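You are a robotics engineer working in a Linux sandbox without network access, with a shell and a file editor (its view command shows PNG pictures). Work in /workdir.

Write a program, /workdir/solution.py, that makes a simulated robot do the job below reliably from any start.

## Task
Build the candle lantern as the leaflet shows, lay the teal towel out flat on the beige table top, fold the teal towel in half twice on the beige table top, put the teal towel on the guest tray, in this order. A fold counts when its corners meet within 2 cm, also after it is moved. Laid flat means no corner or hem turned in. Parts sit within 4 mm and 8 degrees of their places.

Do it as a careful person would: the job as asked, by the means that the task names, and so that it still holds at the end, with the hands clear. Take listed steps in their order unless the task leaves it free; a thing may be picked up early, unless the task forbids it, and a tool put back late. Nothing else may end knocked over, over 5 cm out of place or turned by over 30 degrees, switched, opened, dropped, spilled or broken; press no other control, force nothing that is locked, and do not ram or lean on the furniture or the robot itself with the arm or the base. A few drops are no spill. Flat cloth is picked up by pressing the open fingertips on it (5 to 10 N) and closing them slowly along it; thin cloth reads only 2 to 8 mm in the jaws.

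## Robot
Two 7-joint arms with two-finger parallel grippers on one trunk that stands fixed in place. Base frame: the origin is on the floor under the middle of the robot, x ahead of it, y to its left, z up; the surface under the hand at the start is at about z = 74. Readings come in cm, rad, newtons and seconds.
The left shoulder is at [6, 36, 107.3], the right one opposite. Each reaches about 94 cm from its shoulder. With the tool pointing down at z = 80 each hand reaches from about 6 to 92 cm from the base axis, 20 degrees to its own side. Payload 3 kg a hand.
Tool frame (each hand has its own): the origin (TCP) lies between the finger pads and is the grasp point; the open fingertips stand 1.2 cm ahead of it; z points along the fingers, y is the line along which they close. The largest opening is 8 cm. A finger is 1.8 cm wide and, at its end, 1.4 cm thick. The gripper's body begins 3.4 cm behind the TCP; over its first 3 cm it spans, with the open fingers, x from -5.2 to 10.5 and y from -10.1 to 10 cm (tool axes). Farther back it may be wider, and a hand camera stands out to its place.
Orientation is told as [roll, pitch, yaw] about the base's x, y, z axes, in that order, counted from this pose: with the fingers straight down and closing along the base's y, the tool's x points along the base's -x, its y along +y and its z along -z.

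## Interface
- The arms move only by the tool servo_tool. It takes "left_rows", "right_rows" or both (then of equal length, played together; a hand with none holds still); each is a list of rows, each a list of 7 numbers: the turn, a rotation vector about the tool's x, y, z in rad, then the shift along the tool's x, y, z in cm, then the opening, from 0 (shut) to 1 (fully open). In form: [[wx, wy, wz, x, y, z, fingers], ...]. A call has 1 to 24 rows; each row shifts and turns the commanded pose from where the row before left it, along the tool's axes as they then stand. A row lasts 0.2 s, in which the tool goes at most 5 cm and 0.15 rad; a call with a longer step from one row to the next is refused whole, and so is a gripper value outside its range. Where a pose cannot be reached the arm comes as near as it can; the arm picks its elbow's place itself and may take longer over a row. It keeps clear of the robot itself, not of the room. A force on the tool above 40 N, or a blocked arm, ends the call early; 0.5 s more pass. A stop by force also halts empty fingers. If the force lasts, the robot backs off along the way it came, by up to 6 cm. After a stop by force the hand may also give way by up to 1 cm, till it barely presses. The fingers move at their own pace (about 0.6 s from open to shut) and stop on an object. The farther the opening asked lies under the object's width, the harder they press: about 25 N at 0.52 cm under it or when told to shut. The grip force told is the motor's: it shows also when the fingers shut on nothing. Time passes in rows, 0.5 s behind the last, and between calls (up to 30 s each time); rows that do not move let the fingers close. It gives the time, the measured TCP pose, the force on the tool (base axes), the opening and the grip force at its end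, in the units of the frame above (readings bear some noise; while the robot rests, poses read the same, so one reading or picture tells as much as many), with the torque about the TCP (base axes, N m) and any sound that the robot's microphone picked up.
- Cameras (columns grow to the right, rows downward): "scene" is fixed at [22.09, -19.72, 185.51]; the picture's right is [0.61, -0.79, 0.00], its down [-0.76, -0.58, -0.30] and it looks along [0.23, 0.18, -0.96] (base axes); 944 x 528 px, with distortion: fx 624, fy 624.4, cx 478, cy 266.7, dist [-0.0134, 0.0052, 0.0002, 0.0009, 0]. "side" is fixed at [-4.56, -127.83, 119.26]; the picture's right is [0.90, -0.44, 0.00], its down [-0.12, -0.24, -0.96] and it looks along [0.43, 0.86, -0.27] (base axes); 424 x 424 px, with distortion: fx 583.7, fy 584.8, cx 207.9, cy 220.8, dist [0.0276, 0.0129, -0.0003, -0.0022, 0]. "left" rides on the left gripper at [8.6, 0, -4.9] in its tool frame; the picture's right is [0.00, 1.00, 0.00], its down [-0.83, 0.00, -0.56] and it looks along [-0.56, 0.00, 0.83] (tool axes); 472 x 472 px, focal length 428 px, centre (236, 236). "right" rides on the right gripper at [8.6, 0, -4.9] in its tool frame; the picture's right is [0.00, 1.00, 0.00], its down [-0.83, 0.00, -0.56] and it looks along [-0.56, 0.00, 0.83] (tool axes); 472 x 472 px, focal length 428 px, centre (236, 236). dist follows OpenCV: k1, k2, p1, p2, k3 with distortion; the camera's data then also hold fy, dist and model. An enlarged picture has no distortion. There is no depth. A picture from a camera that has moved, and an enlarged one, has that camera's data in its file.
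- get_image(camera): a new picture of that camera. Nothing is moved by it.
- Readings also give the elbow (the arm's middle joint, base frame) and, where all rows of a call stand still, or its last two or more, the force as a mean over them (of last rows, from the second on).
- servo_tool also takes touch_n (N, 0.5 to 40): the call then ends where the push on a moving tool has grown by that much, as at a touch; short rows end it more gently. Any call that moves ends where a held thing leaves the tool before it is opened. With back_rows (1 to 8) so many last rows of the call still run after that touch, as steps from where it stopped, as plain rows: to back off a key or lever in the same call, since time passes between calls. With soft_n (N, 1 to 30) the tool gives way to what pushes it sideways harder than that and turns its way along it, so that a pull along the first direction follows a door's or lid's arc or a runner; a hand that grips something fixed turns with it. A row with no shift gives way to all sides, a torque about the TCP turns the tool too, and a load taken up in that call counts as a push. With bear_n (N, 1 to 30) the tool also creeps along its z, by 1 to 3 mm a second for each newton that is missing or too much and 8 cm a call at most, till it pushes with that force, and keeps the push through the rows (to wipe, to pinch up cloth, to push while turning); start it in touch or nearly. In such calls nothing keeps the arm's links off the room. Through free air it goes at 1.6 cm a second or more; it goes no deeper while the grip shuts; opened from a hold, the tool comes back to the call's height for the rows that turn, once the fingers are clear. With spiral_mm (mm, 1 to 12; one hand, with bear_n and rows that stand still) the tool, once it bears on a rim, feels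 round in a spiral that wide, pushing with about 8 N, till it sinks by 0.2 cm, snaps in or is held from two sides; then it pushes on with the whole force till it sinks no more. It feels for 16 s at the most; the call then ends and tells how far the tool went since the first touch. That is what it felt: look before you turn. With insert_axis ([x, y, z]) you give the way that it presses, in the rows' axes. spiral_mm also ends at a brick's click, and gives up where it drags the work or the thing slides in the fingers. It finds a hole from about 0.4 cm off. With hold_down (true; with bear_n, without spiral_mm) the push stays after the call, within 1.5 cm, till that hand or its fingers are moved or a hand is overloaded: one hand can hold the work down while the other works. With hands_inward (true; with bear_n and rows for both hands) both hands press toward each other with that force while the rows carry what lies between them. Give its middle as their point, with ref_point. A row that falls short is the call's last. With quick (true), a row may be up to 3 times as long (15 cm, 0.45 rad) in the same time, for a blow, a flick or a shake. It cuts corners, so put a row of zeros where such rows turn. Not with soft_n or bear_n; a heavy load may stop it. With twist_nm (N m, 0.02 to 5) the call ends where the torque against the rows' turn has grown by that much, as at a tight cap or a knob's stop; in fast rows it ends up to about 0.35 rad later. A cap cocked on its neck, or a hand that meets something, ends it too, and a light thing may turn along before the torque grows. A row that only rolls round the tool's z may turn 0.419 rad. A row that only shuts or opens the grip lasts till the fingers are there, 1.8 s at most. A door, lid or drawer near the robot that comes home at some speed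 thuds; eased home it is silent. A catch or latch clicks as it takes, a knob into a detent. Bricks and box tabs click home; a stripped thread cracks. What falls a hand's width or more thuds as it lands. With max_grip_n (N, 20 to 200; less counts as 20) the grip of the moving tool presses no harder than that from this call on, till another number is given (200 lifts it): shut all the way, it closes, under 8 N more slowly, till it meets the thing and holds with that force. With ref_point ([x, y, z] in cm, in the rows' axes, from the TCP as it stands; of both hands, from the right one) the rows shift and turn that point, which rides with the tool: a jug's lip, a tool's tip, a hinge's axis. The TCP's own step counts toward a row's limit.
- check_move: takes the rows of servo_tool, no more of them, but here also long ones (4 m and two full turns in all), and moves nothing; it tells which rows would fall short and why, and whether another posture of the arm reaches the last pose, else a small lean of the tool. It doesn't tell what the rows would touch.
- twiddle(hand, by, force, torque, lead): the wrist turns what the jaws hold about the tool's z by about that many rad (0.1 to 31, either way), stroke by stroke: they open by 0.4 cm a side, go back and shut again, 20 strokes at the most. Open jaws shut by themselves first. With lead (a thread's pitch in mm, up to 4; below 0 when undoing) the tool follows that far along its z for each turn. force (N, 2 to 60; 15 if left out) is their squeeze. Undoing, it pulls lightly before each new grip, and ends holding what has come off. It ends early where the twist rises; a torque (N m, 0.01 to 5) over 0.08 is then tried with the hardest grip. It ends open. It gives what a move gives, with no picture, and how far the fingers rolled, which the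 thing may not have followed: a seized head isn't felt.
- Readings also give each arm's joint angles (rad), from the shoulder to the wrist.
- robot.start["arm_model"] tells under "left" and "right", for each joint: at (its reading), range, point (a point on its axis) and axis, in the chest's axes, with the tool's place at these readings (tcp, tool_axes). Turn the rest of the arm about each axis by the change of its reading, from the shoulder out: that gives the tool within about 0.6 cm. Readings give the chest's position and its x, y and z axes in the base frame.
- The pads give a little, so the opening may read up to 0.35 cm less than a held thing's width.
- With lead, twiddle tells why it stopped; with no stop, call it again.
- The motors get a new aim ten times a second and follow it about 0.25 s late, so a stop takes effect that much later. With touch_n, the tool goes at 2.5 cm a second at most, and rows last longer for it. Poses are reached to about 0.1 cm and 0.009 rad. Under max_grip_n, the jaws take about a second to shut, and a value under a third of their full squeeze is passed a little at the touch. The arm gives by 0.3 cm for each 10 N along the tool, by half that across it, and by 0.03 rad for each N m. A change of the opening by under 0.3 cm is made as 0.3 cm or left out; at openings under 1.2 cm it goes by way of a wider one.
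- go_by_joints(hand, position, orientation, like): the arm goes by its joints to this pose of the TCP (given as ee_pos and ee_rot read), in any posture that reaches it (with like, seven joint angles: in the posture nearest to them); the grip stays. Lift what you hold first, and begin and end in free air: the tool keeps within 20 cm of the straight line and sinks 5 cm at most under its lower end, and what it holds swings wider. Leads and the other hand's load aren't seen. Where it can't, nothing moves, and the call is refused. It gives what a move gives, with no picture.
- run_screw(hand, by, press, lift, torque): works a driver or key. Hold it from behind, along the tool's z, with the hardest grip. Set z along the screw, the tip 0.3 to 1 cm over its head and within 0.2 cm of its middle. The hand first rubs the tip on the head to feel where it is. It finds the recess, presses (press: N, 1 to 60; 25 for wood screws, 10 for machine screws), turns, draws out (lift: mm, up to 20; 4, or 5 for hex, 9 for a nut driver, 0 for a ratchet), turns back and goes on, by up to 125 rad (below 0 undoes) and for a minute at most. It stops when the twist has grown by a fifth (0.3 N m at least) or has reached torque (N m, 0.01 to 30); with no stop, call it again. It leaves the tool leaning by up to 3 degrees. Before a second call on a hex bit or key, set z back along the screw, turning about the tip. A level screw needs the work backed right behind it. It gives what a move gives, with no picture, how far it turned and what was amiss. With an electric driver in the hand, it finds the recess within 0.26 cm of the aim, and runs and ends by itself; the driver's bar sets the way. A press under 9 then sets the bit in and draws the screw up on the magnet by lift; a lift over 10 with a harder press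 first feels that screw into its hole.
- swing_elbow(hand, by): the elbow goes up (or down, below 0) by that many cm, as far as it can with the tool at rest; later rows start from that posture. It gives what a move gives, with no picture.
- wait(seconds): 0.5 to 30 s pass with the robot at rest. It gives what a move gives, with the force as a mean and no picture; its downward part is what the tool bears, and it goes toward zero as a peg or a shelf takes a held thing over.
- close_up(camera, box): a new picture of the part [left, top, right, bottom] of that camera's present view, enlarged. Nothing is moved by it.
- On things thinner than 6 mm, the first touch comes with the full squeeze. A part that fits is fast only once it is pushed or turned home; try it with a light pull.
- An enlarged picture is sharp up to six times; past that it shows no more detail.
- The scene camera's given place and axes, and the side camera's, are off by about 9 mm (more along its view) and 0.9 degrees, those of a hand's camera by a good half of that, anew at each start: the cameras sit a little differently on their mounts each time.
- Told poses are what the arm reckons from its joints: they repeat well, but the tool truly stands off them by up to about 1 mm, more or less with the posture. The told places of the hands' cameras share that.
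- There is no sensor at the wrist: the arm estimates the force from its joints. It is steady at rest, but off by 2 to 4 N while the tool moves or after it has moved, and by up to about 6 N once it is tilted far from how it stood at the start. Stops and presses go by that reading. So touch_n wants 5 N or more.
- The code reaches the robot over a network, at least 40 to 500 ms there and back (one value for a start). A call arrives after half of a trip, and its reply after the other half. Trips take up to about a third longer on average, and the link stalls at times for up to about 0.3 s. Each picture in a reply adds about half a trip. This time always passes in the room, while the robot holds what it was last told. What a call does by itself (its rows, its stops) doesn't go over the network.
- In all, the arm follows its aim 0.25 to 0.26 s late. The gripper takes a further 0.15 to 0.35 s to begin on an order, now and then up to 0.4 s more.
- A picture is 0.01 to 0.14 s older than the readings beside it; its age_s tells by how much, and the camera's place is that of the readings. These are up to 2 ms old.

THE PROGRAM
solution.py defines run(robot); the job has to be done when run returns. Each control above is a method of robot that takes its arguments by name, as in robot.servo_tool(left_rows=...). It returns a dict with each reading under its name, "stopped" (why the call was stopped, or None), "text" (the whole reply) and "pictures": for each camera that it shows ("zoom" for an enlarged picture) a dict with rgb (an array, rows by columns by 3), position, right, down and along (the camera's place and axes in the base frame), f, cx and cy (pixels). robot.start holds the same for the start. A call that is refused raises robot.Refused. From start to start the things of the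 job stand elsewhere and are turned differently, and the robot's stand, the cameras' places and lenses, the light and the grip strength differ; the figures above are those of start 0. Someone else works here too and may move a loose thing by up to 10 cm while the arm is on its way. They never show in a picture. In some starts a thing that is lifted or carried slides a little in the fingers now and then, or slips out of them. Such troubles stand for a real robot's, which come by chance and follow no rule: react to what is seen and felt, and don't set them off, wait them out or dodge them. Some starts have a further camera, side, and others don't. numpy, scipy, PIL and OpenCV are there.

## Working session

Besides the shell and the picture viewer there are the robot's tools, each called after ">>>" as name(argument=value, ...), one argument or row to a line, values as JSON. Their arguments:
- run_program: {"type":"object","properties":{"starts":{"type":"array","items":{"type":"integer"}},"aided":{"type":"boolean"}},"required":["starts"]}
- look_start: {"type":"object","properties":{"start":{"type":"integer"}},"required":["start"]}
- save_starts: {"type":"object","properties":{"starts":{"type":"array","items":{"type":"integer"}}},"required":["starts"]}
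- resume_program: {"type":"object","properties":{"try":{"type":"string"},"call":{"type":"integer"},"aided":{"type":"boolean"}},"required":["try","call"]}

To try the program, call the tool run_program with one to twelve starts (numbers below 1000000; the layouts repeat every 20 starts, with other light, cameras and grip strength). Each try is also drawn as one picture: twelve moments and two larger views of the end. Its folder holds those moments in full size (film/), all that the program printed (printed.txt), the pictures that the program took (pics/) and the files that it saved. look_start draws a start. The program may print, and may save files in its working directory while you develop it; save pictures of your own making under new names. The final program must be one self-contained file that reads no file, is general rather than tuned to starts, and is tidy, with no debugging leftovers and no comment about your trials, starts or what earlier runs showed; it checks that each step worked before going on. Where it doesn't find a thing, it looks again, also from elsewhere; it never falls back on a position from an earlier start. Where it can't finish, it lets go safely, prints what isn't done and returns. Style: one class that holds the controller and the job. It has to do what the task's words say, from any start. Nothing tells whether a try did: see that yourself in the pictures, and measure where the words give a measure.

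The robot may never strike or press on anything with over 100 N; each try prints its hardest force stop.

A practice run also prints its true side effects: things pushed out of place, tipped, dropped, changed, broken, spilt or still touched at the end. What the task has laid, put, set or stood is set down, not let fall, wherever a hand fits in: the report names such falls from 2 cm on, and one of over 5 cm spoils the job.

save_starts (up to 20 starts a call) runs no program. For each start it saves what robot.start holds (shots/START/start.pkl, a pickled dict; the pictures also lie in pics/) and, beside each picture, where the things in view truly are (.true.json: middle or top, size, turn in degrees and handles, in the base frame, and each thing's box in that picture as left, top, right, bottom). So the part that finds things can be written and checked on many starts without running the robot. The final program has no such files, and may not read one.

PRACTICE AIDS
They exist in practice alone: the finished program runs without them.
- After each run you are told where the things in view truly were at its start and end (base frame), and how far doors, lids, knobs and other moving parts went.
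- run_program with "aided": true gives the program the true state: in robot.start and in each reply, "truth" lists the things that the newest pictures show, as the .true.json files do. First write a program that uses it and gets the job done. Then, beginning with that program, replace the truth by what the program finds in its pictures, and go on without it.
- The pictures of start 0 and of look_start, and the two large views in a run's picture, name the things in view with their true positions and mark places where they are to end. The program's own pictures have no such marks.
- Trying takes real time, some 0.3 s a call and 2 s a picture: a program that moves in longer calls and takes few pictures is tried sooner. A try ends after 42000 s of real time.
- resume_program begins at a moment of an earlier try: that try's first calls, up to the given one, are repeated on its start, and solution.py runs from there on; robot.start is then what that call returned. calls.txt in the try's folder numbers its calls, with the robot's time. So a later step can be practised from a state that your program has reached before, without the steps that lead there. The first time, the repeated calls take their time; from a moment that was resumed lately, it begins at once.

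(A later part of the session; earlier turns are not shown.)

```bash
cd /workdir && cat tools/tg.py && python3 tools/tg.py 044 | head -100; ls runs | tail -15; ls tools lab dev
```

```text
import sys,glob,json,numpy as np
np.set_printoptions(precision=1,suppress=True,floatmode='fixed',linewidth=220,sign=' ')
def D(L): L=np.array(L)[:,:2]; return max(np.linalg.norm(a-b) for a in L for b in L)
for run in sys.argv[1:]:
  for d in sorted(glob.glob(f'runs/{run}_start*')):
    for l in open(d+'/log.txt'):
        if not l.startswith('DATA'): continue
        r=json.loads(l[5:]); L=np.array(r['K'])[r['O']]; tag=r['tag']
        if tag=='flat': print(d[-3:],f"t{r['t']:.0f}",' '.join(f'{k}{r[k]}' for k in('psi','near','far','end','extra','roll') if k in r)); continue
        if tag=='half':
            u=(L[3]-L[0])[:2]; u/=np.linalg.norm(u); M=np.c_[u,[-u[1],u[0]]]; H=L
            print('    half n',(L[1]-L[0])[:2]@M,'f',(L[2]-L[3])[:2]@M,'z',L[:,2]); continue
        if 'u' in r: u=np.array(r['u']); M=np.c_[u,[-u[1],u[0]]]
        if tag=='tray': M=np.array([[0,1],[-1,0.]])
        f=lambda L:str(((np.array(L)[1:,:2]-np.array(L)[0,:2])@M).ravel())+f' z{np.array(L)[3,2]:.1f} D{D(L):.1f}'
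        if tag=='packet': print('    pack',f(L),'top',r['top'])
        if tag=='meas': print(f"    meas v{r['v']}",f(L),'| outer',(np.array(r['outer'])-L[0,:2])@M,'top',(np.array(r['top4'])-L[0,:2])@M,'spread',r['spread'])
        if tag=='tug': print('     tug',f"skim{r['skim']} sl{r['slant']} g{r['g']} lag{np.array(r['lag'])} lifted z",np.array(r['B'])[:,2],'L1 moved',(L[0]-r['A'][0])[:2]@M)
        if tag in('tray','done'): print('    '+tag,f(L),L[0],'top',r['top'])
120 t847 psi-0.13 near0.63 far-0.12 end5.13 extra0.46 roll0
    half n [-1.4 -1.9] f [-1.7  1.3] z [ 0.3  0.3  1.2  1.0]
    pack [-1.5 -1.8 -0.1  0.4  1.0 -0.3] z3.2 D2.9 top 3.9
    meas v185 [-1.5 -1.8 -0.1  0.4  1.0 -0.3] z3.2 D2.9 | outer [-1.5  0.5] top [ 0.8  0.1] spread 2.34
     tug skim2.02 sl0.08 g0.42 lag[ 2.3  0.5] lifted z [ 0.3  0.3  0.9  5.2] L1 moved [-0.4 -0.1]
    meas v186 [-1.5 -1.9 -0.2  0.5  0.3 -0.8] z2.8 D2.7 | outer [-1.5  0.6] top [ 0.2 -0.2] spread 1.88
     tug skim1.69 sl0 g0.45 lag[ 1.7  0.8] lifted z [ 0.3  0.3  0.9  5.4] L1 moved [-0.7  0.0]
123 t490 psi-0.11 near0.63 far-0.07 end4.79 extra0.63 roll-0.12
    half n [-1.2  0.7] f [-1.6  1.9] z [ 0.4  0.9  0.9  0.3]
    pack [-1.2  0.8 -1.2  1.1  2.3 -1.2] z2.0 D4.1 top 4.3
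    meas v59 [-1.2  0.9 -1.1  1.2  2.2 -1.3] z2.0 D4.1 | outer [-1.1  1.3] top [ 2.1 -1.3] spread 4.09
128 t445 psi-0.12 near0.63 far-0.08 end5.14 extra0.46 roll-0.12
    half n [-0.2  0.4] f [ 0.1  0.7] z [ 0.4  1.0  0.8  0.3]
    pack [-0.2  0.4 -0.4  0.2  1.7 -0.3] z3.4 D2.2 top 3.7
    meas v57 [-0.2  0.4 -0.4  0.2  1.7 -0.3] z3.4 D2.2 | outer [-0.7  0.5] top [ 1.5 -0.2] spread 2.25
     tug skim1.73 sl0.08 g0.53 lag[ 2.1  0.7] lifted z [ 0.3  0.9  1.9  8.1] L1 moved [-1.3 -0.2]
    meas v58 [-0.1  0.3 -0.5  0.1  1.1 -0.7] z2.4 D1.8 | outer [-0.5  0.5] top [ 1.1 -0.7] spread 2.04
     tug skim2.35 sl0.08 g0.37 lag[ 1.6  1.2] lifted z [ 0.3  0.9  2.0  4.5] L1 moved [ 0.2  0.4]
    meas v59 [-0.2  0.3 -0.5  0.0  1.5 -0.1] z3.6 D2.0 | outer [-0.6  0.5] top [ 1.2  0.3] spread 1.91
     tug skim1.73 sl0.08 g0.47 lag[ 1.9  0.2] lifted z [ 0.3  0.9  1.9  7.2] L1 moved [-0.8 -0.3]
    meas v60 [-0.2  0.3 -0.5  0.0  1.6  0.4] z3.6 D2.1 | outer [-0.6  0.9] top [ 1.4  0.8] spread 2.05
     tug skim1.94 sl0.08 g0.47 lag[ 2.0  0.1] lifted z [ 0.3  0.9  1.9  5.0] L1 moved [-0.6 -0.1]
    meas v61 [-0.2  0.3 -0.5  0.0  1.3 -0.1] z2.1 D1.8 | outer [-0.6  0.8] top [ 1.2  0.0] spread 1.97
     tug skim2.24 sl0 g0.43 lag[ 1.8  0.8] lifted z [ 0.3  0.9  1.9  5.4] L1 moved [-0.7 -0.1]
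    meas v62 [-0.2  0.3 -0.6  0.0  1.1  0.8] z2.3 D1.9 | outer [-0.6  1.4] top [ 1.0  0.9] spread 1.66
    tray [ 0.3  0.1  0.1  0.0  2.0  1.0] z2.9 D2.2 [ 50.0 -24.2   0.9] top 4.0
    meas v65 [ 0.3  0.1  0.1 -0.0  2.1  0.7] z2.9 D2.2 | outer [-0.1  0.6] top [ 2.0  0.3] spread 2.11
     tug skim2.28 sl0.08 g0.43 lag[ 2.1  0.2] lifted z [ 0.9  1.5  2.5  6.4] L1 moved [-0.8 -0.3]
    meas v66 [ 0.3  0.1  0.2 -0.0  1.8  0.1] z2.8 D1.8 | outer [ 0.1  0.7] top [ 2.0 -0.0] spread 2.07
     tug skim2.27 sl0 g0.43 lag[ 1.9  0.7] lifted z [ 0.9  1.5  2.5  6.1] L1 moved [-0.2  0.0]
    meas v67 [ 0.1 -0.0 -0.0 -0.1  1.8  0.5] z2.9 D1.9 | outer [-0.2  1.1] top [ 1.8  0.5] spread 2.06
129 t497 psi-0.12 near0.61 far-0.09 end4.9 extra0.67 roll0
    half n [-0.8 -0.4] f [-0.6  1.0] z [ 0.3  0.7  1.0  0.3]
    pack [-0.8 -0.4 -1.5  0.4  0.4 -0.6] z3.4 D2.1 top 4.0
    meas v63 [-0.8 -0.4 -1.5  0.4  0.4 -0.6] z3.4 D2.1 | outer [-1.6  0.3] top [ 0.6 -0.8] spread 2.42
     tug skim1.72 sl0.08 g0.44 lag[ 2.1  1.1] lifted z [ 0.3  0.6  1.8  4.9] L1 moved [-0.7  0.1]
    meas v64 [-0.8 -0.4 -1.5  0.4  0.3 -0.8] z2.3 D2.2 | outer [-1.6  0.3] top [-1.6  0.0] spread 0.3
    tray [-0.9 -0.4 -1.8  0.1  0.0  0.0] z2.9 D1.8 [ 62.3 -36.9   0.9] top 4.7
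    meas v67 [-0.9 -0.4 -1.8  0.1  0.0  0.0] z2.9 D1.8 | outer [-1.8  0.1] top [-0.0 -0.2] spread 1.78
     tug skim1.95 sl0.08 g0.42 lag[ 1.8  0.3] lifted z [ 0.9  1.1  2.4  5.8] L1 moved [-0.8 -0.2]
    meas v68 [-0.9 -0.5 -1.8 -0.1 -0.1 -0.4] z2.9 D1.8 | outer [-1.7  0.1] top [ 0.2 -0.8] spread 2.08
     tug skim2.23 sl0.08 g0.43 lag[ 1.9  0.8] lifted z [ 0.9  1.2  2.5  6.1] L1 moved [-0.5  0.0]
    meas v69 [-1.0 -0.5 -1.8 -0.1 -0.1  0.1] z3.1 D1.8 | outer [-1.7  0.5] top [ 0.3 -0.2] spread 2.15
     tug skim1.83 sl0 g0.44 lag[ 2.0  0.7] lifted z [ 0.9  1.2  2.4  5.9] L1 moved [-0.4  0.0]
131 t530 psi-0.12 near0.63 far-0.07 end5.1 extra0.52 roll0
    half n [-4.2 -0.8] f [-4.4  5.4] z [ 0.3  0.6  0.3  0.3]
133 t547 psi-0.13 near0.55 far-0.1 end4.76 extra0.37 roll0
    half n [-0.3  0.3] f [-0.3  1.0] z [ 0.3  0.9  1.3  0.3]
    pack [-0.2  0.4 -1.0  0.3  0.9 -0.8] z2.8 D2.2 top 3.6
    meas v75 [-0.2  0.4 -1.0  0.3  0.9 -0.8] z2.8 D2.2 | outer [-0.9  0.3] top [ 0.9 -1.0] spread 2.19
     tug skim2.07 sl0 g0.32 lag[ 1.8  1.2] lifted z [ 0.3  0.9  2.0  5.9] L1 moved [ 1.6  0.1]
    meas v76 [-0.3  0.4 -1.0  0.3  0.5 -0.1] z2.4 D1.6 | outer [-0.9  0.2] top [ 0.5 -0.3] spread 1.44
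     tug skim2.26 sl0.08 g0.0 lag[ 1.4  0.5] lifted z [ 0.3  0.9  1.6  2.3] L1 moved [-0.8 -0.2]
    meas v77 [-0.3  0.4 -1.0  0.3  0.6 -0.0] z2.3 D1.6 | outer [-0.9  0.2] top [ 0.6 -0.2] spread 1.5
    tray [-0.2  0.2 -0.9  0.0  0.7 -0.1] z2.8 D1.6 [ 71.6 -25.8   0.9] top 4.4
    meas v80 [-0.2  0.2 -0.9  0.1  0.7 -0.2] z2.8 D1.6 | outer [-0.6  0.2] top [ 1.0 -0.0] spread 1.57
     tug skim2.02 sl0.08 g0.0 lag[ 1.6  0.2] lifted z [ 0.9  1.5  2.2  2.8] L1 moved [-0.7 -0.3]
    meas v81 [-0.3  0.2 -0.8  0.1  0.8 -0.1] z2.8 D1.6 | outer [-0.5  0.4] top [ 1.2 -0.3] spread 1.88
     tug skim2.16 sl0 g0.23 lag[ 1.8  0.7] lifted z [ 0.9  1.5  2.3  4.9] L1 moved [ 1.7  0.4]
    meas v82 [-0.2  0.2 -0.8  0.1  0.2 -0.4] z2.7 D1.1 | outer [-0.5  0.3] top [ 0.5 -0.3] spread 1.17
    done [-0.2  0.2 -0.8  0.1  0.2 -0.4] z2.7 D1.1 [ 71.8 -26.8   0.9] top 3.9
134 t534 psi-0.12 near0.57 far-0.09 end4.74 extra0.32 roll0
    half n [-2.7 -4.2] f [-3.3  0.8] z [ 0.3  0.3  0.9  0.3]
138 t342 psi-0.14 near0.63 far-0.06 end5.13 extra0.7 roll-0.12
    half n [-0.7 -0.7] f [-0.7  0.9] z [ 0.3  0.9  0.9  0.3]
    pack [-0.6 -0.6 -1.7 -0.3  0.5 -0.6] z3.1 D2.2 top 3.3
    meas v55 [-0.6 -0.6 -1.7 -0.2  0.5 -0.6] z3.1 D2.2 | outer [-1.8 -0.1] top [ 0.4 -0.7] spread 2.25
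     tug skim1.91 sl0.08 g0.4 lag[ 2.1  0.7] lifted z [ 0.3  0.4  1.6  7.2] L1 moved [ 0.0  0.0]
    meas v56 [-0.6 -0.6 -1.7 -0.2  0.2 -0.5] z3.3 D1.9 | outer [-1.7 -0.0] top [-0.0 -0.3] spread 1.73
     tug skim1.69 sl0.08 g0.4 lag[ 1.7  0.3] lifted z [ 0.3  0.4  1.6  7.4] L1 moved [-0.1  0.1]
    meas v57 [-0.6 -0.6 -1.7 -0.2 -0.1 -0.6] z3.3 D1.7 | outer [-1.7  0.1] top [-0.3 -0.5] spread 1.5
    tray [-0.7 -0.7 -1.6 -0.5  0.4 -0.5] z4.0 D2.0 [ 66.4 -41.4   0.9] top 4.9
    meas v60 [-0.7 -0.6 -1.6 -0.4  0.4 -0.5] z4.0 D2.0 | outer [-1.5 -0.2] top [ 0.4 -0.5] spread 1.88
     tug skim1.77 sl0 g0.36 lag[ 1.9  0.3] lifted z [ 0.9  1.0  2.3  8.1] L1 moved [-0.2  0.0]
    meas v61 [-0.6 -0.6 -1.5 -0.5 -0.2 -0.9] z3.8 D1.6 | outer [-1.3 -0.3] top [-0.2 -1.0] spread 1.45
     tug skim2.25 sl0 g0.36 lag[ 1.1  0.7] lifted z [ 0.9  1.0  2.4  7.9] L1 moved [ 0.0  0.1]
    meas v62 [-0.6 -0.6 -1.5 -0.5 -0.0 -0.5] z3.5 D1.6 | outer [-1.3 -0.3] top [ 0.3 -0.9] spread 1.73
    done [-0.6 -0.6 -1.5 -0.5 -0.0 -0.5] z3.5 D1.6 [ 66.5 -41.2   0.9] top 4.0
043_start114
043_start115
043_start119
044_start120
044_start122
044_start123
044_start124
044_start126
044_start128
044_start129
044_start131
044_start133
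044_start134
044_start135
044_start138
dev:
b1.py
b2.py
b3.py
b4.py
base.py
cloth.py
e1.py
e10.py
e11.py
e12.py
e2.py
e3.py
e4.py
e5.py
e6.py
e7.py
e8.py
e9.py
fk.py
lant.py
runner.py
spy.py
stamp.py
x1.py
x10.py
x11.py
x12.py
x13.py
x14.py
x15.py
x16.py
x17.py
x2.py
x3.py
x4.py
x5.py
x6.py
x7.py
x8.py
x9.py

lab:
c1.py
c2.py
c3.py
c4.py
c5.py
fp.py
g1.py
h1.py
heap.pkl
k1.py
k2.py
ld.py
p1.py
s1.py
s2.py
t1.py
t2.py
t3.py
t4.py
tips.pkl
y1.py
y2.py
y3.py

tools:
build.sh
dd.py
ed.py
f1.py
f2.py
f3.py
fd.py
go.sh
lg.py
lt.py
mock.py
mont.py
pk.py
sm.py
st.py
tg.py
tg43.py
tl.py
```

```bash
cd /workdir && cat tools/f1.py; python3 tools/f1.py 040 041 042 043 044 2>&1 | cut -c1-200; cat tools/sm.py
```

```text
import sys,re,glob,json,numpy as np
np.set_printoptions(precision=1,suppress=True,floatmode='fixed',linewidth=200)
def vs(s): return [np.array(v.split(),float) for v in re.findall(r'\[([-\d. ]+)\]',s)]
for run in sys.argv[1:]:
 for d in sorted(glob.glob(f'runs/{run}_start*')):
    L=open(d+'/log.txt').read().split('\n')
    for i,l in enumerate(L):
        if not l.startswith('DATA'): continue
        r=json.loads(l[5:]); K=np.array(r['K'])
        if r['tag']=='flat':
            o=np.argsort(K[:,1]); b=sorted(o[:2],key=lambda i:K[i,0]); t=sorted(o[2:],key=lambda i:K[i,0]); O=[b[0],t[0],t[1],b[1]]; P=r; i0=i; F=K[O]
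        if r['tag']=='half':
            blk=L[i0:i]; pin=[x for x in blk if ' pinch ' in x]; rel=[x for x in blk if ' release ' in x]
            if not rel: continue
            H=K[O]; T=vs(pin[0].split('|')[1])[::2]; g=re.findall(r' g(\S+)',pin[0]); T2=vs(rel[0].split('|')[1])[::2]
            # offsets of the pinch from the true midline, and from the long hems
            mn,mf=(F[0]+F[1])[:2]/2,(F[2]+F[3])[:2]/2; u=(mf-mn)/np.linalg.norm(mf-mn); w=np.array([-u[1],u[0]])
            print(d[5:8],d[-2:],f"v{r.get('v')} ps{P['psi']:.2f} n{P['near']:.2f} f{P['far']:.2f} | n{(H[1]-H[0])[:2]} f{(H[2]-H[3])[:2]} | off R{(T[1][:2]-mn)@w:.1f} L{(T[0][:2]-mn)@w:.1f} in R{(T[1][:2]-mn)@u:.1f} L{(mf-T[0][:2])@u:.1f} g{g} dx{T2[1][0]-T[1][0]:.1f} | botN{(H[0]-T2[1])[:2]} topN{(H[1]-T2[1])[:2]} botF{(H[3]-T2[0])[:2]} topF{(H[2]-T2[0])[:2]}",'SHORT'*any('SHORT' in x for x in blk))
040 40 vNone ps-0.12 n0.60 f-0.06 | n[-1.0  0.3] f[-1.0  0.9] | off R0.1 L0.2 in R3.3 L2.6 g['0.44', '0.61'] dx0.6 | botN[-2.4 20.0] topN[-3.4 20.3] botF[ 4.3 19.6] topF[ 3.3 20.5] 
040 43 vNone ps-0.06 n0.55 f-0.16 | n[-0.3  0.8] f[-0.3  0.4] | off R0.3 L0.6 in R3.3 L2.2 g['0.44', '0.64'] dx-0.1 | botN[-2.6 19.9] topN[-2.9 20.7] botF[ 3.7 20.0] topF[ 3.4 20.4] 
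040 43 vNone ps-0.20 n0.70 f-0.17 | n[-0.4  0.1] f[-0.6  0.6] | off R0.5 L0.5 in R3.5 L2.6 g['0.44', '0.48'] dx-0.4 | botN[-2.9 20.1] topN[-3.3 20.2] botF[ 3.8 20.0] topF[ 3.2 20.6] 
040 46 vNone ps-0.07 n0.61 f0.53 | n[-3.5 -3.2] f[-1.4  5.8] | off R0.5 L0.2 in R3.2 L2.4 g['0.42', '0.42'] dx0.6 | botN[-0.7 21.5] topN[-4.2 18.3] botF[ 3.6 14.0] topF[ 2.2 19.8] 
040 49 vNone ps-0.05 n0.76 f0.41 | n[-0.9  0.6] f[-1.1  1.1] | off R0.4 L0.3 in R3.2 L2.5 g['0.65', '0.65'] dx1.0 | botN[-2.1 20.3] topN[-3.0 20.9] botF[ 4.5 18.8] topF[ 3.4 19.9] 
040 51 vNone ps-0.17 n0.76 f-0.13 | n[-0.7 -0.1] f[-1.1  0.7] | off R0.1 L0.2 in R3.4 L2.2 g['0.43', '0.44'] dx-0.6 | botN[-2.7 20.2] topN[-3.4 20.1] botF[ 3.6 19.7] topF[ 2.5 20.4] 
040 54 vNone ps-0.21 n0.62 f0.05 | n[-0.6  0.2] f[-0.7  1.1] | off R0.2 L0.3 in R3.4 L2.4 g['0.45', '0.45'] dx-1.0 | botN[-1.8 20.1] topN[-2.4 20.3] botF[ 4.5 19.0] topF[ 3.8 20.1] 
041 60 v48 ps-0.08 n0.54 f0.29 | n[-1.2  0.8] f[-1.4  2.5] | off R0.2 L0.2 in R3.6 L2.2 g['0.4', '0.42'] dx9.0 | botN[-2.1 19.4] topN[-3.3 20.2] botF[ 4.4 17.2] topF[ 3.0 19.7] 
041 60 v62 ps-0.20 n0.47 f0.68 | n[-1.3  0.0] f[-1.5  0.8] | off R0.5 L0.3 in R3.4 L2.4 g['0.55', '0.43'] dx7.5 | botN[-2.1 20.4] topN[-3.4 20.4] botF[ 4.6 19.1] topF[ 3.1 19.9] 
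041 61 v75 ps-0.09 n0.46 f0.56 | n[-1.1  0.5] f[-1.3  3.0] | off R0.1 L0.2 in R3.0 L3.0 g['0.45', '0.46'] dx1.2 | botN[-1.2 20.1] topN[-2.3 20.6] botF[ 5.0 16.8] topF[ 3.7 19.8] 
041 62 v64 ps-0.14 n0.63 f0.33 | n[-1.5  0.3] f[-1.6  1.4] | off R0.1 L0.1 in R3.6 L2.3 g['0.47', '0.6'] dx2.1 | botN[-2.0 20.0] topN[-3.5 20.3] botF[ 4.6 18.5] topF[ 3.0 19.9] 
041 62 v84 ps-0.12 n0.64 f0.26 | n[-0.9  0.2] f[-0.5  1.6] | off R0.3 L0.5 in R3.6 L2.1 g['0.42', '0.45'] dx1.7 | botN[-2.2 20.2] topN[-3.1 20.4] botF[ 4.0 18.2] topF[ 3.5 19.8] 
041 65 v48 ps-0.09 n0.55 f0.65 | n[-1.1  1.2] f[1.8 5.2] | off R0.2 L0.3 in R3.6 L2.2 g['0.45', '0.59'] dx0.2 | botN[-1.8 19.8] topN[-2.9 21.0] botF[ 1.9 14.3] topF[ 3.7 19.5] 
041 65 v67 ps-0.19 n0.54 f0.63 | n[-2.4 -1.4] f[-2.3  2.6] | off R0.7 L0.3 in R3.6 L1.9 g['0.63', '0.63'] dx-0.8 | botN[-1.8 20.3] topN[-4.2 18.9] botF[ 4.4 17.5] topF[ 2.1 20.1] 
041 67 v48 ps-0.17 n0.55 f0.59 | n[-0.6  0.9] f[-0.4  2.6] | off R0.7 L0.2 in R2.9 L2.1 g['0.43', '0.65'] dx4.4 | botN[-2.0 19.9] topN[-2.6 20.8] botF[ 4.2 17.2] topF[ 3.8 19.8] 
041 67 v66 ps-0.14 n0.51 f0.22 | n[-0.6  0.5] f[-0.8  1.4] | off R0.2 L0.2 in R3.5 L2.4 g['0.49', '0.61'] dx3.9 | botN[-2.5 19.7] topN[-3.1 20.2] botF[ 4.3 18.5] topF[ 3.5 19.9] 
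041 68 v53 ps-0.17 n0.45 f0.37 | n[-1.1  0.6] f[-1.2  2.0] | off R0.5 L0.1 in R3.4 L2.3 g['0.44', '0.62'] dx2.5 | botN[-2.3 19.8] topN[-3.4 20.4] botF[ 4.3 17.6] topF[ 3.1 19.6] 
041 68 v66 ps-0.19 n0.51 f0.36 | n[-2.3  0.0] f[-1.8  2.1] | off R-0.0 L0.1 in R3.4 L2.1 g['0.62', '0.62'] dx2.8 | botN[-1.8 19.8] topN[-4.1 19.8] botF[ 4.4 17.7] topF[ 2.6 19.8] 
041 70 v59 ps-0.16 n0.46 f0.31 | n[-2.0  0.0] f[-2.1  2.5] | off R0.1 L0.3 in R3.6 L2.3 g['0.46', '0.46'] dx2.3 | botN[-1.2 20.3] topN[-3.2 20.3] botF[ 5.3 17.4] topF[ 3.2 19.9] 
041 73 v73 ps-0.14 n0.49 f0.26 | n[-1.5  1.3] f[-1.8  2.2] | off R0.3 L0.4 in R3.4 L2.7 g['0.46', '0.46'] dx0.2 | botN[-1.1 19.4] topN[-2.6 20.7] botF[ 5.3 17.1] topF[ 3.5 19.3] 
041 74 v54 ps-0.09 n0.46 f0.61 | n[-2.9 -2.5] f[-2.7  4.5] | off R0.9 L0.6 in R3.1 L2.5 g['0.4', '0.4'] dx0.9 | botN[-1.0 20.6] topN[-3.9 18.1] botF[ 5.3 15.7] topF[ 2.6 20.2] 
041 75 v74 ps-0.18 n0.53 f0.66 | n[-2.4  0.2] f[-2.4  3.4] | off R0.0 L0.3 in R3.4 L2.3 g['0.45', '0.45'] dx-0.1 | botN[-0.7 20.2] topN[-3.1 20.4] botF[ 5.6 16.4] topF[ 3.2 19.8] 
041 78 v46 ps-0.12 n0.57 f0.62 | n[-1.4  0.1] f[-1.6  2.3] | off R0.5 L0.4 in R3.5 L2.6 g['0.46', '0.46'] dx0.4 | botN[-1.5 20.3] topN[-2.9 20.4] botF[ 5.1 17.2] topF[ 3.5 19.5] 
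041 78 v67 ps-0.18 n0.61 f0.55 | n[-1.4  0.4] f[-1.3  2.5] | off R0.4 L0.3 in R3.3 L2.8 g['0.49', '0.61'] dx0.4 | botN[-1.2 20.1] topN[-2.6 20.5] botF[ 5.2 17.3] topF[ 3.9 19.8] 
042 81 v53 ps-0.17 n0.69 f-0.02 | n[-0.8  0.5] f[-1.0  0.7] | off R0.1 L0.1 in R3.5 L2.4 g['0.44', '0.58'] dx1.1 | botN[-2.5 20.1] topN[-3.3 20.6] botF[ 4.3 19.5] topF[ 3.3 20.2] 
042 83 v54 ps-0.20 n0.66 f-0.29 | n[-2.6 -2.7] f[-0.2  2.5] | off R0.4 L0.3 in R3.9 L1.5 g['0.44', '0.62'] dx-1.2 | botN[-2.1 15.9] topN[-4.7 13.2] botF[ 2.2 11.3] topF[ 2.0 13.8] SHORT
042 86 v51 ps-0.20 n0.73 f-0.10 | n[-1.4 -0.4] f[-1.6  1.1] | off R0.3 L0.4 in R3.5 L2.2 g['0.42', '0.42'] dx0.6 | botN[-2.9 20.0] topN[-4.3 19.6] botF[ 3.4 18.6] topF[ 1.8 19.7] SHORT
042 88 v48 ps-0.10 n0.73 f-0.16 | n[-0.3 -0.3] f[-0.7  1.1] | off R0.6 L0.5 in R2.9 L2.2 g['0.54', '0.41'] dx2.5 | botN[-3.4 20.4] topN[-3.7 20.1] botF[ 3.2 19.6] topF[ 2.5 20.7] 
042 91 v56 ps-0.15 n0.66 f-0.09 | n[-0.6  0.8] f[-1.1  1.5] | off R0.5 L0.3 in R3.3 L2.1 g['0.43', '0.62'] dx3.1 | botN[-2.7 19.9] topN[-3.3 20.7] botF[ 4.2 18.8] topF[ 3.1 20.3] 
043 02 v46 ps-0.15 n0.59 f-0.09 | n[-0.7  0.5] f[-0.5  1.1] | off R0.4 L0.3 in R3.3 L2.8 g['0.4', '0.44'] dx0.3 | botN[-2.2 20.2] topN[-2.9 20.7] botF[ 4.1 19.4] topF[ 3.6 20.5] 
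043 03 v50 ps-0.13 n0.66 f-0.07 | n[-0.6  0.6] f[-0.6  0.7] | off R-0.2 L0.2 in R3.3 L2.9 g['0.62', '0.62'] dx-1.5 | botN[-2.5 19.1] topN[-3.1 19.7] botF[ 4.1 18.5] topF[ 3.5 19.2] SHORT
043 03 v75 ps-0.18 n0.70 f-0.15 | n[-0.2  0.6] f[-0.4  1.2] | off R0.5 L0.2 in R3.3 L2.6 g['0.44', '0.7'] dx-2.1 | botN[-2.8 18.5] topN[-3.0 19.1] botF[ 4.1 17.0] topF[ 3.7 18.2] SHORT
043 04 v55 ps-0.13 n0.64 f-0.08 | n[-1.0  0.2] f[-0.7  0.8] | off R0.7 L0.2 in R3.5 L2.3 g['0.46', '0.46'] dx1.2 | botN[-2.7 20.1] topN[-3.7 20.3] botF[ 3.8 19.9] topF[ 3.1 20.7] 
043 05 v83 ps-0.16 n0.66 f-0.15 | n[-0.7  0.0] f[1.2 2.9] | off R0.4 L0.1 in R3.5 L2.3 g['0.42', '0.42'] dx0.1 | botN[-3.0 19.9] topN[-3.7 19.9] botF[ 1.8 16.9] topF[ 3.0 19.8] SHORT
043 05 v108 ps-0.19 n0.69 f-0.02 | n[-1.1 -0.2] f[-1.3  0.7] | off R0.4 L0.0 in R3.5 L2.3 g['0.58', '0.45'] dx0.2 | botN[-2.5 20.1] topN[-3.6 19.9] botF[ 4.0 19.6] topF[ 2.7 20.3] 
043 06 v54 ps-0.16 n0.65 f-0.12 | n[-0.7  0.4] f[0.9 2.6] | off R0.4 L0.3 in R3.5 L2.2 g['0.42', '0.45'] dx0.3 | botN[-2.7 19.8] topN[-3.4 20.2] botF[ 2.2 17.2] topF[ 3.1 19.8] SHORT
043 06 v79 ps-0.19 n0.58 f-0.16 | n[-4.4 -4.2] f[-4.6  2.2] | off R0.4 L0.2 in R3.5 L2.3 g['0.46', '0.61'] dx0.1 | botN[-1.9 19.2] topN[-6.3 15.0] botF[ 4.5 16.7] topF[-0.1 18.9] SHORT
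043 07 v50 ps-0.17 n0.59 f-0.16 | n[-0.5  0.7] f[-0.5  1.7] | off R0.4 L0.3 in R3.5 L2.3 g['0.56', '0.45'] dx4.2 | botN[-3.4 19.8] topN[-3.9 20.5] botF[ 3.3 18.5] topF[ 2.8 20.2] SHORT
043 07 v74 ps-0.18 n0.68 f-0.13 | n[-0.5  0.3] f[-0.7  1.2] | off R0.4 L0.3 in R3.6 L2.4 g['0.45', '0.46'] dx4.2 | botN[-2.8 19.7] topN[-3.3 20.0] botF[ 4.0 17.9] topF[ 3.3 19.1] SHORT
043 10 v59 ps-0.12 n0.58 f-0.07 | n[-0.3  0.8] f[-0.2  1.4] | off R0.3 L0.4 in R3.6 L2.4 g['0.42', '0.44'] dx2.4 | botN[-2.9 19.9] topN[-3.2 20.7] botF[ 3.9 18.6] topF[ 3.7 20.0] 
043 13 v60 ps-0.18 n0.70 f-0.12 | n[-2.0 -0.3] f[-2.2  2.3] | off R-0.1 L0.2 in R3.5 L2.5 g['0.48', '0.48'] dx-2.0 | botN[-1.4 19.9] topN[-3.4 19.6] botF[ 5.2 17.9] topF[ 3.0 20.2] 
043 14 v49 ps-0.14 n0.70 f-0.11 | n[-0.3 -0.2] f[-0.5  0.9] | off R0.2 L0.0 in R3.2 L2.8 g['0.42', '0.42'] dx-0.4 | botN[-2.7 20.2] topN[-3.0 20.0] botF[ 4.0 19.7] topF[ 3.5 20.6] 
043 14 v70 ps-0.13 n0.70 f-0.17 | n[-0.5  0.2] f[-0.7  1.2] | off R-0.0 L0.0 in R3.2 L2.5 g['0.42', '0.42'] dx0.3 | botN[-2.6 20.1] topN[-3.1 20.3] botF[ 3.8 19.5] topF[ 3.1 20.7] 
043 15 v64 ps-0.17 n0.71 f-0.01 | n[-2.4 -0.5] f[-2.1  2.6] | off R0.4 L0.2 in R3.8 L2.3 g['0.51', '0.61'] dx-1.1 | botN[-1.2 20.2] topN[-3.6 19.7] botF[ 5.1 17.8] topF[ 3.0 20.4] 
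043 19 v73 ps-0.14 n0.66 f-0.05 | n[-2.5 -2.6] f[-0.5  2.7] | off R0.8 L0.5 in R3.1 L2.5 g['0.44', '0.5'] dx0.3 | botN[-1.6 21.1] topN[-4.1 18.5] botF[ 2.9 17.7] topF[ 2.4 20.4] 
044 20 v183 ps-0.13 n0.63 f-0.12 | n[-1.5 -1.9] f[-1.7  1.3] | off R0.8 L0.3 in R3.6 L2.4 g['0.42', '0.72'] dx6.2 | botN[-2.8 20.0] topN[-4.3 18.1] botF[ 3.7 19.4] topF[ 2.0 20.7] 
044 23 v57 ps-0.11 n0.63 f-0.07 | n[-1.2  0.8] f[-1.5  2.0] | off R-0.1 L0.2 in R3.6 L2.5 g['0.47', '0.45'] dx-2.1 | botN[-1.8 19.5] topN[-3.0 20.3] botF[ 5.0 18.2] topF[ 3.5 20.2] 
044 28 v55 ps-0.12 n0.63 f-0.08 | n[-0.2  0.4] f[0.1 0.7] | off R0.6 L0.4 in R3.4 L2.5 g['0.47', '0.47'] dx2.3 | botN[-2.7 20.2] topN[-2.9 20.6] botF[ 3.9 19.6] topF[ 4.0 20.3] 
044 29 v61 ps-0.12 n0.61 f-0.09 | n[-0.8 -0.4] f[-0.6  1.0] | off R-0.2 L-0.1 in R3.2 L2.9 g['0.42', '0.44'] dx-2.8 | botN[-2.6 20.2] topN[-3.4 19.8] botF[ 3.8 19.2] topF[ 3.2 20.2] 
044 31 v84 ps-0.12 n0.63 f-0.07 | n[-4.3 -0.3] f[-3.7  5.9] | off R0.7 L0.7 in R3.5 L1.7 g['0.43', '0.61'] dx2.0 | botN[-0.9 20.3] topN[-5.2 20.0] botF[ 5.0 16.5] topF[ 1.3 22.4] 
044 33 v73 ps-0.13 n0.55 f-0.10 | n[-0.3  0.3] f[-0.3  1.0] | off R-0.0 L-0.0 in R3.5 L2.2 g['0.45', '0.46'] dx-1.1 | botN[-2.5 20.2] topN[-2.8 20.5] botF[ 3.8 19.5] topF[ 3.5 20.5] 
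044 34 v60 ps-0.12 n0.57 f-0.09 | n[-3.0 -4.0] f[-3.2  1.1] | off R0.7 L0.5 in R3.3 L2.3 g['0.44', '0.41'] dx1.6 | botN[-1.3 21.9] topN[-4.3 17.9] botF[ 5.3 19.5] topF[ 2.1 20.6] 
044 38 v53 ps-0.14 n0.63 f-0.06 | n[-0.7 -0.7] f[-0.7  0.9] | off R0.3 L0.1 in R3.3 L2.8 g['0.4', '0.4'] dx1.1 | botN[-2.1 20.2] topN[-2.8 19.5] botF[ 4.3 19.4] topF[ 3.6 20.3] 
import sys,re,glob
# compact towel history per start
for d in sorted(glob.glob(f'runs/{sys.argv[1]}_start*')):
    out=[]; n=0
    for l in open(d+'/log.txt'):
        t=l.split('s ')[0]
        if m:=re.search(r' look_at_towel .*area (\d+) .* v(\d+)',l): out.append(f'{m[1]}(v{m[2]})')
        elif m:=re.search(r' (spread_by_diagonal|spread_by_edge|first_fold|second_fold|put_on_tray) +-> (RAISED .{0,45})?',l): out.append({'spread_by_diagonal':'D','spread_by_edge':'E','first_fold':'F1','second_fold':'F2','put_on_tray':'TRAY'}[m[1]]+(f'!{m[2][7:].strip()}!' if m[2] else ''))
        elif 'lies_flat  -> True' in l: out.append(f'FLAT@{t}')
        elif ' insert chimney' in l and 'RAISED' not in l: out=[x for x in out if x.startswith('[')]+[f'L@{t}']
        elif l.startswith('Setback') and not any(x.startswith('L@') for x in out): out.append('['+l[9:45].strip()+']')
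        elif re.match(r'\w*Error|Not done|Done|END',l): out.append(l.strip()[:90])
    print(d[-7:],' '.join(out)); print()
```

```bash
cd /workdir && cat dev/b3.py | head -70; python3 tools/tg43.py 043 2>&1 | cut -c1-220; nproc
```

```text
import os, random, json
_CAP=1500; _REAL=5900; _T0=_time.time()
_R=random.Random(os.urandom(8))
_O=[0,1,2,3]
_pl=Job.play
def _play(j,*a,**k):
    if _time.time()-_T0>_REAL: raise TimeoutError('real cap')
    return _pl(j,*a,**k)
Job.play=_play
def _K(j): return np.array(j.robot.truth.get('teal towel',{}).get('own_corners',np.zeros((4,3))))-[0,0,74]
def _L(j): return _K(j)[_O]
def _D(j): L=_L(j)[:,:2]; return max(np.linalg.norm(a-b) for a in L for b in L)
def _rec(j,tag,**k): print('DATA',json.dumps(dict(tag=tag,t=j.state['t'],v=j.robot.n,K=_K(j).round(2).tolist(),O=[int(o) for o in _O],top=round(j.robot.truth['teal towel'].get('top_z',74)-74,2),**k)),flush=True)
def _draw(R): TUNE.__dict__.update(psi=R.uniform(-.2,-.12),near=R.uniform(.58,.72),far=R.uniform(-.18,0.),margin=4.6,end=R.uniform(5.0,6.2),apex=10.4,gape=3.2,extra=R.uniform(.3,1.1),drift=0.,ease=R.choice([.6,1.2]),roll=R.choice([0,0,.15]))
def _shot(j,hand,pose,other=None):
    j.travel({hand:pose,**(other or {})}); j.robot.stack.append('snap'); j.look(hand); j.robot.stack.pop()
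def _top(j,xy,h=19):
    for p in(.58,.45,.3):
        pose=j.viewpoint(above(xy,1),h,p,0)
        if j.strain('right',*pose[:2])<.5: return _shot(j,'right',pose)
def _low(j,xy):
    for y in(-1.57,-1.8,-2.05,-2.3):
        pose=j.viewpoint(above(xy,1),12.5,-.42,y)
        if j.strain('left',*pose[:2])<.1 and j.room(*pose[:2])>2:
            j.travel({'right':(above((48,-22),24),attitude())}); _shot(j,'left',pose); j.park('left'); return
def _views(j,low=True):
    c=_L(j)[:,:2].mean(0)
    try:
        _top(j,c+(2,-2))
        if low: _low(j,c+(1.5,0))
    except RuntimeError as e: print('VIEW FAILED',e); j.park('left')
def _tug(j,u,first):
    R=_R; w=across(u); L=_L(j); q=(L[:,:2]-L[0,:2])@np.c_[u,w]; both=q[2,0]-q[1,0]>1.4 and q[3,0]>2.2
    P=dict(drop=.5 if both else R.choice([-.3,-.15,0,.1]),bear=R.choice([7,10]),m=R.choice([3.3,3.8]),inset=R.choice([2.5,3.5]),h=R.choice([1.8,3.]),over=R.choice([.2,.7]))
    TUNE.drop,TUNE.bear=P['drop'],P['bear']
    d=vec(-.1 if not both else 1.,np.clip(q[:3,1].mean(),-.5,.8))-q[3]; d+=P['over']*unit(d); s=d[0]*u+d[1]*w
    spot=L[3,:2]+P['m']*u-P['inset']*w; axes=attitude(heading(u)+math.pi/2); op=P['m']+(.7 if not both else 2.4); A=L
    j.travel({'right':(above(spot-op/2*u,12),axes,op)})
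    miss=j.pinch({'right':(spot,axes)},op,1,4.2,-u,3,(0,0,P['h'])); g=j.gap('right'); B=_L(j); p=j.at('right').copy()-(0,0,P['h']); C=B
    if not miss:
        j.move({'right':[(p+(*(.6*s),P['h']),),(p+(*s,.7),)]},.9); C=_L(j)
    j.release(['right'],op+.6,u); E=_L(j); j.rise(['right'],6,2)
    _rec(j,'tug',**P,both=bool(both),d=d.round(2).tolist(),u=u.round(3).tolist(),g=g,z=round(p[2]-75.2,2),A=A.round(2).tolist(),B=B.round(2).tolist(),C=C.round(2).tolist(),E=E.round(2).tolist())
def _round(j):
    _draw(_R); towel=j.flatten(); K=_K(j); o=np.argsort(K[:,1]); b=sorted(o[:2],key=lambda i:K[i,0]); t=sorted(o[2:],key=lambda i:K[i,0]); _O[:]=[b[0],t[0],t[1],b[1]]
    _rec(j,'flat',**{k:round(v,2) for k,v in vars(TUNE).items()})
    try: half=j.first_fold(towel)
    finally: _rec(j,'half')
    H=_L(j); u=unit((H[3]-H[0])[:2]); _top(j,H[1,:2]+(2,-2))
    try: p=j.second_fold(half)
    finally: _rec(j,'packet')
    _views(j)
    for i in range(4):
        if _D(j)>6.5 or (i>1 and _D(j)<1.7): break
        _tug(j,u,i==0); _views(j,i==0)
    _rec(j,'packet2')
    if _D(j)<2.3:
        p=j.look_at_towel(_L(j)[:,:2].mean(0)+(7,-11),42)
        try: j.put_on_tray(p)
        finally: _rec(j,'tray')
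        _top(j,_L(j)[:,:2].mean(0)-(2,2),22)
def _job(j):
    j.build_lantern()
    for _ in range(3):
        try: _round(j)
        except RuntimeError as e: print('Setback:',e); j.let_go()
        if _time.time()-_T0>_REAL-1200: break
102 t367 psi-0.15 near0.59 far-0.09 end5.67 extra0.33    half n [-0.7  0.5] f [-0.5  1.1] z [ 0.3  1.3  0.8  0.3]
    pack [-0.7  0.5 -0.7  0.5  1.6 -0.1] z3.3 D2.4
     tug [-0.4  0.2  1.0 -0.3  4.2  0.3] z5.6 D4.6 | dr0.1 b10 m3.3 i2.5 h1.8 d[-2.4  0.6] g0.8 L1[-2.8  0.1]
     tug [ 1.3 -0.3  2.3 -0.6  2.8 -0.3] z6.6 D2.8 | dr0.5 b7 m3.3 i2.5 h3.0 d[-3.4 -0.3] g0.96 L1[-2.6 -0.1]
     tug [-0.4 -0.1 -1.3 -0.5 -0.6 -0.3] z3.5 D1.4 | dr0 b7 m3.8 i2.5 h1.8 d[-3.6  0.0] g0.92 L1[-1.9 -1.0]
    tray [-0.8 -0.4 -1.3  0.5  0.6  0.4] z2.6 D1.9
103 t428 psi-0.13 near0.66 far-0.07 end5.25 extra1.04    half n [-0.6  0.6] f [-0.6  0.7] z [ 0.7  1.6  1.0  0.3]
    pack [-0.5  0.6 -0.9 -0.0  0.8 -0.7] z2.4 D1.8
     tug [-0.7  0.4 -0.1  0.4  1.6  0.3] z2.9 D2.3 | dr-0.3 b7 m3.8 i2.5 h3.0 d[-1.1  1.0] g0.68 L1[-1.2  0.3]
     tug [-0.9  0.6 -0.1  1.0  1.6  0.6] z3.2 D2.5 | dr-0.15 b7 m3.3 i3.5 h1.8 d[-2.4 -0.1] g0.83 L1[-2.5 -0.7]
     tug [-1.5  0.4 -1.6  1.0 -0.8  0.8] z1.5 D1.9 | dr-0.3 b7 m3.3 i3.5 h1.8 d[-1.9 -0.1] g0.83 L1[-0.4 -0.2]
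     tug [-1.0  0.2 -1.2  1.0 -0.2 -0.0] z0.6 D1.6 | dr0 b7 m3.8 i2.5 h3.0 d[ 0.9 -0.4] g0.44 L1[ 0.2  0.3]
    tray [-0.4  0.5 -0.2  1.6  1.9  0.7] z2.8 D2.3
103 t841 psi-0.18 near0.7 far-0.15 end5.74 extra1.09    half n [-0.2  0.6] f [-0.4  1.2] z [ 0.3  1.5  1.1  0.3]
    pack [-0.3  0.6 -0.5 -0.0  1.8 -0.9] z3.1 D2.6
     tug [-0.4  0.6  1.4  0.7  4.2 -0.2] z5.6 D4.7 | dr0.1 b7 m3.3 i2.5 h1.8 d[-2.1  1.1] g0.78 L1[-2.7  0.1]
     tug [ 2.2  0.6 -2.5  0.8 -1.4  0.3] z3.9 D4.7 | dr0.5 b7 m3.3 i3.5 h1.8 d[-3.9  0.8] g1.12 L1[-1.0 -0.1]
     tug [-0.2  0.4 -4.1  0.9 -2.4  0.2] z1.8 D4.2 | dr0.1 b7 m3.3 i3.5 h1.8 d[ 1.5  0.2] g0.47 L1[ 1.4  0.0]
     tug [ 0.1  0.4 -3.0  0.8 -0.9  0.2] z1.7 D3.1 | dr0 b10 m3.3 i3.5 h1.8 d[ 2.5  0.2] g0.31 L1[-0.2  0.8]
104 t506 psi-0.13 near0.64 far-0.08 end5.83 extra0.49    half n [-1.0  0.2] f [-0.7  0.8] z [ 0.3  0.7  0.8  0.3]
    pack [-0.9  0.2  8.4  0.9  9.5 -0.7] z6.7 D10.4
105 t579 psi-0.16 near0.66 far-0.15 end5.42 extra0.53    half n [-0.7 -0.0] f [ 1.1  3.0] z [ 0.3  1.0  1.2  0.2]
    pack [-0.6  0.1 -0.9  0.9  1.9 -0.4] z3.8 D3.1
     tug [-0.3  0.1  0.9  0.6  2.1  0.3] z4.3 D2.4 | dr-0.15 b7 m3.3 i3.5 h1.8 d[-2.2  0.8] g0.83 L1[-2.1 -0.1]
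     tug [-0.4 -0.0  0.5  0.7  1.8  0.5] z4.6 D2.2 | dr-0.15 b10 m3.8 i2.5 h1.8 d[-2.4 -0.1] g0.8 L1[-1.0 -0.0]
     tug [-0.5 -0.0 -1.3  0.6 -0.2  0.1] z4.5 D1.5 | dr-0.3 b10 m3.3 i2.5 h3.0 d[-2.6 -0.3] g0.83 L1[-0.5 -0.0]
    tray [-0.2  0.0 -1.6  1.7  0.3  1.2] z3.2 D2.3
105 t1096 psi-0.19 near0.69 far-0.02 end5.6 extra0.91    half n [-1.1 -0.2] f [-1.3  0.7] z [ 0.3  1.5  0.8  0.3]
    pack [-1.1 -0.1  0.5  0.7  2.9 -0.9] z3.0 D4.1
     tug [-0.6 -0.8  0.5  0.3  2.7 -0.8] z4.4 D3.3 | dr0.5 b7 m3.8 i3.5 h1.8 d[-2.5  1.4] g1.09 L1[-1.0  1.6]
106 t356 psi-0.16 near0.65 far-0.12 end5.89 extra0.62    half n [-0.7  0.4] f [ 0.7  2.7] z [ 0.3  1.4  1.4  0.2]
    pack [-0.9  0.3 -0.9  0.3  1.6 -0.5] z3.6 D2.7
     tug [-0.5  0.2 -0.5  0.3  0.6  0.1] z3.9 D1.1 | dr-0.3 b7 m3.8 i3.5 h3.0 d[-2.4  1.0] g0.83 L1[-0.7  0.2]
     tug [-0.6  0.1  0.1 -0.4  1.1  0.4] z4.2 D1.7 | dr0.1 b10 m3.8 i2.5 h1.8 d[-0.9  0.0] g0.8 L1[-0.7 -0.0]
     tug [-0.6 -0.0 -0.4 -0.6  0.5  0.2] z4.3 D1.2 | dr-0.3 b7 m3.3 i2.5 h1.8 d[-1.4 -0.6] g0.74 L1[-0.8 -0.4]
    tray [-0.3  0.2 -0.8  1.4  1.0  1.1] z3.1 D1.8
106 t777 psi-0.19 near0.58 far-0.16 end6.04 extra0.91    half n [-4.3 -4.3] f [-4.7  2.1] z [ 1.1  0.0  0.6  0.4]
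107 t446 psi-0.17 near0.59 far-0.16 end6.07 extra0.64    half n [-0.5  0.7] f [-0.5  1.7] z [ 0.3  1.3  1.3  0.3]
    pack [-0.4  0.7 -0.2  0.4  2.4 -1.3] z2.9 D3.4
     tug [-0.5  0.5 -0.1  0.3  1.5 -0.1] z3.1 D2.1 | dr0 b7 m3.3 i2.5 h1.8 d[-2.6  1.8] g0.3 L1[-1.8  0.6]
     tug [-0.4  0.4  1.9  0.3  2.2 -0.4] z4.6 D2.7 | dr0 b10 m3.3 i2.5 h1.8 d[-1.8  0.4] g0.55 L1[-2.1  0.1]
     tug [-0.5  0.4 -0.3 -0.3  1.0 -0.0] z3.7 D1.6 | dr0.1 b7 m3.3 i3.5 h3.0 d[-3.0  0.8] g0.69 L1[-2.3  0.5]
    tray [-0.2  0.7  0.2  1.0  1.7  0.8] z3.0 D1.9
107 t874 psi-0.18 near0.68 far-0.13 end5.05 extra0.64    half n [-0.5  0.3] f [-0.7  1.2] z [ 0.4  0.8  0.9  0.3]
    pack [-0.6  0.2 -0.8  0.8  0.9 -0.5] z2.4 D2.1
     tug [-0.7  0.2 -0.9  0.7  0.1  0.4] z2.2 D1.1 | dr-0.15 b10 m3.3 i2.5 h3.0 d[-1.6  1.2] g0.31 L1[ 0.1  0.0]
     tug [-0.8  0.3  0.8 -0.5  0.8  0.0] z4.7 D1.8 | dr0.1 b7 m3.8 i2.5 h1.8 d[-0.8 -0.5] g0.72 L1[-0.6 -0.3]
110 t537 psi-0.12 near0.58 far-0.07 end5.11 extra0.44    half n [-0.3  0.8] f [-0.2  1.4] z [ 0.3  1.3  0.9  0.4]
    pack [-0.3  0.9 -0.8  0.6  0.9 -0.7] z2.8 D2.1
     tug [-0.3  0.7 -0.9  0.7  0.5  0.7] z3.1 D1.4 | dr-0.3 b10 m3.3 i2.5 h3.0 d[-1.1  1.3] g0.32 L1[-0.3 -0.1]
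     tug [-0.3  0.7 -0.6  0.6  0.1  0.3] z2.9 D0.8 | dr-0.15 b7 m3.8 i2.5 h3.0 d[-0.8 -0.3] g0.4 L1[-0.4  0.1]
    tray [-0.2  0.6 -0.2  0.7  1.5  0.7] z3.1 D1.7
113 t553 psi-0.18 near0.7 far-0.12 end5.34 extra0.89    half n [-2.0 -0.4] f [-2.3  2.2] z [ 0.4  1.0  0.7  0.3]
    pack [-2.1 -0.2  0.7  1.6  0.9 -0.8] z2.5 D3.4
     tug [-2.0 -0.3  0.4  2.3  0.3  0.5] z2.4 D3.5 | dr0 b10 m3.3 i2.5 h3.0 d[-1.5  1.8] g0.51 L1[ 0.1  0.5]
     tug [-2.2 -0.4  0.7  2.7  0.5  1.1] z2.1 D4.2 | dr-0.15 b7 m3.3 i3.5 h1.8 d[-1.0  0.4] g0.68 L1[-0.5 -0.0]
     tug [-2.1 -0.6 -0.7  1.8 -0.7  0.2] z2.5 D2.7 | dr-0.15 b7 m3.3 i3.5 h3.0 d[-1.3 -0.7] g0.61 L1[-0.6 -0.1]
     tug [-2.0 -0.6 -0.8  1.6 -0.2  0.3] z3.0 D2.5 | dr-0.15 b10 m3.8 i3.5 h1.8 d[ 0.8  0.3] g0.65 L1[ 0.4  0.3]
114 t380 psi-0.14 near0.7 far-0.11 end5.44 extra0.94    half n [-0.3 -0.2] f [-0.5  0.9] z [ 0.3  1.5  0.9  0.3]
    pack [-0.4 -0.2 -0.6 -0.6  1.6 -0.9] z3.1 D2.2
     tug [-0.5 -0.2  0.9 -1.1  3.4 -0.5] z5.3 D3.9 | dr0.1 b7 m3.3 i3.5 h1.8 d[-2.4  0.8] g0.7 L1[-2.8 -0.1]
     tug [ 2.1 -0.5  0.8 -1.1  2.0 -1.0] z5.6 D2.2 | dr0.5 b10 m3.3 i2.5 h3.0 d[-2.6  0.1] g1.01 L1[-1.8  0.4]
     tug [ 1.0 -0.7 -0.9 -1.2 -1.1 -1.4] z2.6 D2.2 | dr0.1 b10 m3.8 i3.5 h3.0 d[-2.8  0.6] g0.89 L1[-1.3  0.6]
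     tug [-0.2 -0.4 -2.9 -0.7 -0.7 -0.2] z2.6 D3.0 | dr-0.15 b10 m3.3 i2.5 h1.8 d[ 1.5  1.4] g0.44 L1[ 1.5  0.5]
114 t768 psi-0.13 near0.7 far-0.17 end5.14 extra0.5    half n [-0.5  0.2] f [-0.7  1.2] z [ 0.3  1.9  0.9  0.3]
    pack [-0.6  0.3 -1.1 -0.4  0.6 -1.3] z2.9 D2.0
     tug [-0.7  0.3 -1.1 -0.4  0.4  0.0] z2.7 D1.6 | dr-0.3 b7 m3.8 i3.5 h3.0 d[-0.8  1.4] g0.46 L1[-0.6  0.2]
     tug [-0.8 -0.0 -0.8 -0.6  0.2 -0.4] z2.8 D1.1 | dr0 b10 m3.3 i2.5 h1.8 d[-1.2 -0.1] g0.34 L1[-1.4  0.3]
    tray [-0.4 -0.1 -0.6 -0.7  0.5 -0.2] z3.3 D1.2
115 t645 psi-0.17 near0.71 far-0.01 end5.37 extra0.65    half n [-2.4 -0.7] f [-2.3  2.4] z [ 0.3  0.9  0.3  0.7]
    pack [-2.1 -0.5  0.4  1.5  1.0 -1.4] z2.1 D3.2
     tug [-2.2 -0.4  0.2  3.4  0.1  0.8] z2.1 D4.5 | dr0.1 b7 m3.3 i3.5 h3.0 d[-1.5  2.4] g0.61 L1[ 0.4  0.2]
     tug [-2.2 -0.5 -0.3  3.2 -0.1  0.9] z2.8 D4.1 | dr0.1 b7 m3.3 i2.5 h3.0 d[-0.4 -0.0] g0.7 L1[-0.4 -0.0]
     tug [-2.2 -0.5 -1.1  2.1 -0.7 -0.5] z2.0 D2.8 | dr0 b7 m3.8 i3.5 h3.0 d[-0.2 -0.8] g1.18 L1[ 0.4  0.1]
     tug [-2.2 -0.4 -0.3  2.2  0.6  0.4] z3.9 D3.2 | dr-0.15 b7 m3.8 i2.5 h1.8 d[ 0.9  1.6] g1.25 L1[ 0.6  0.8]
119 t747 psi-0.14 near0.66 far-0.05 end5.82 extra0.62    half n [-2.2 -2.9] f [-0.8  2.6] z [ 0.3  1.3  0.9  0.3]
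    pack [-2.1 -2.7  1.7  1.1  1.7  0.3] z3.5 D5.3
     tug [-2.0 -2.7 -0.2 -0.5  0.7 -0.2] z4.7 D3.7 | dr0.1 b10 m3.8 i2.5 h3.0 d[-2.4 -1.1] g0.77 L1[-0.2 -0.3]
     tug [-1.9 -2.6 -0.4 -0.8 -0.8 -0.8] z3.7 D3.2 | dr0.1 b10 m3.3 i2.5 h3.0 d[-1.0 -0.4] g0.76 L1[ 0.0  0.0]
     tug [-1.8 -3.0 -0.7 -0.9 -0.4 -0.6] z3.1 D3.5 | dr-0.3 b7 m3.3 i2.5 h3.0 d[ 0.9  0.4] g0.5 L1[-0.4  0.1]
     tug [-1.6 -2.7 -0.9 -0.5 -0.4 -0.2] z3.5 D3.1 | dr0 b10 m3.3 i3.5 h3.0 d[ 0.5  0.1] g0.56 L1[ 0.3 -0.3]
2
```

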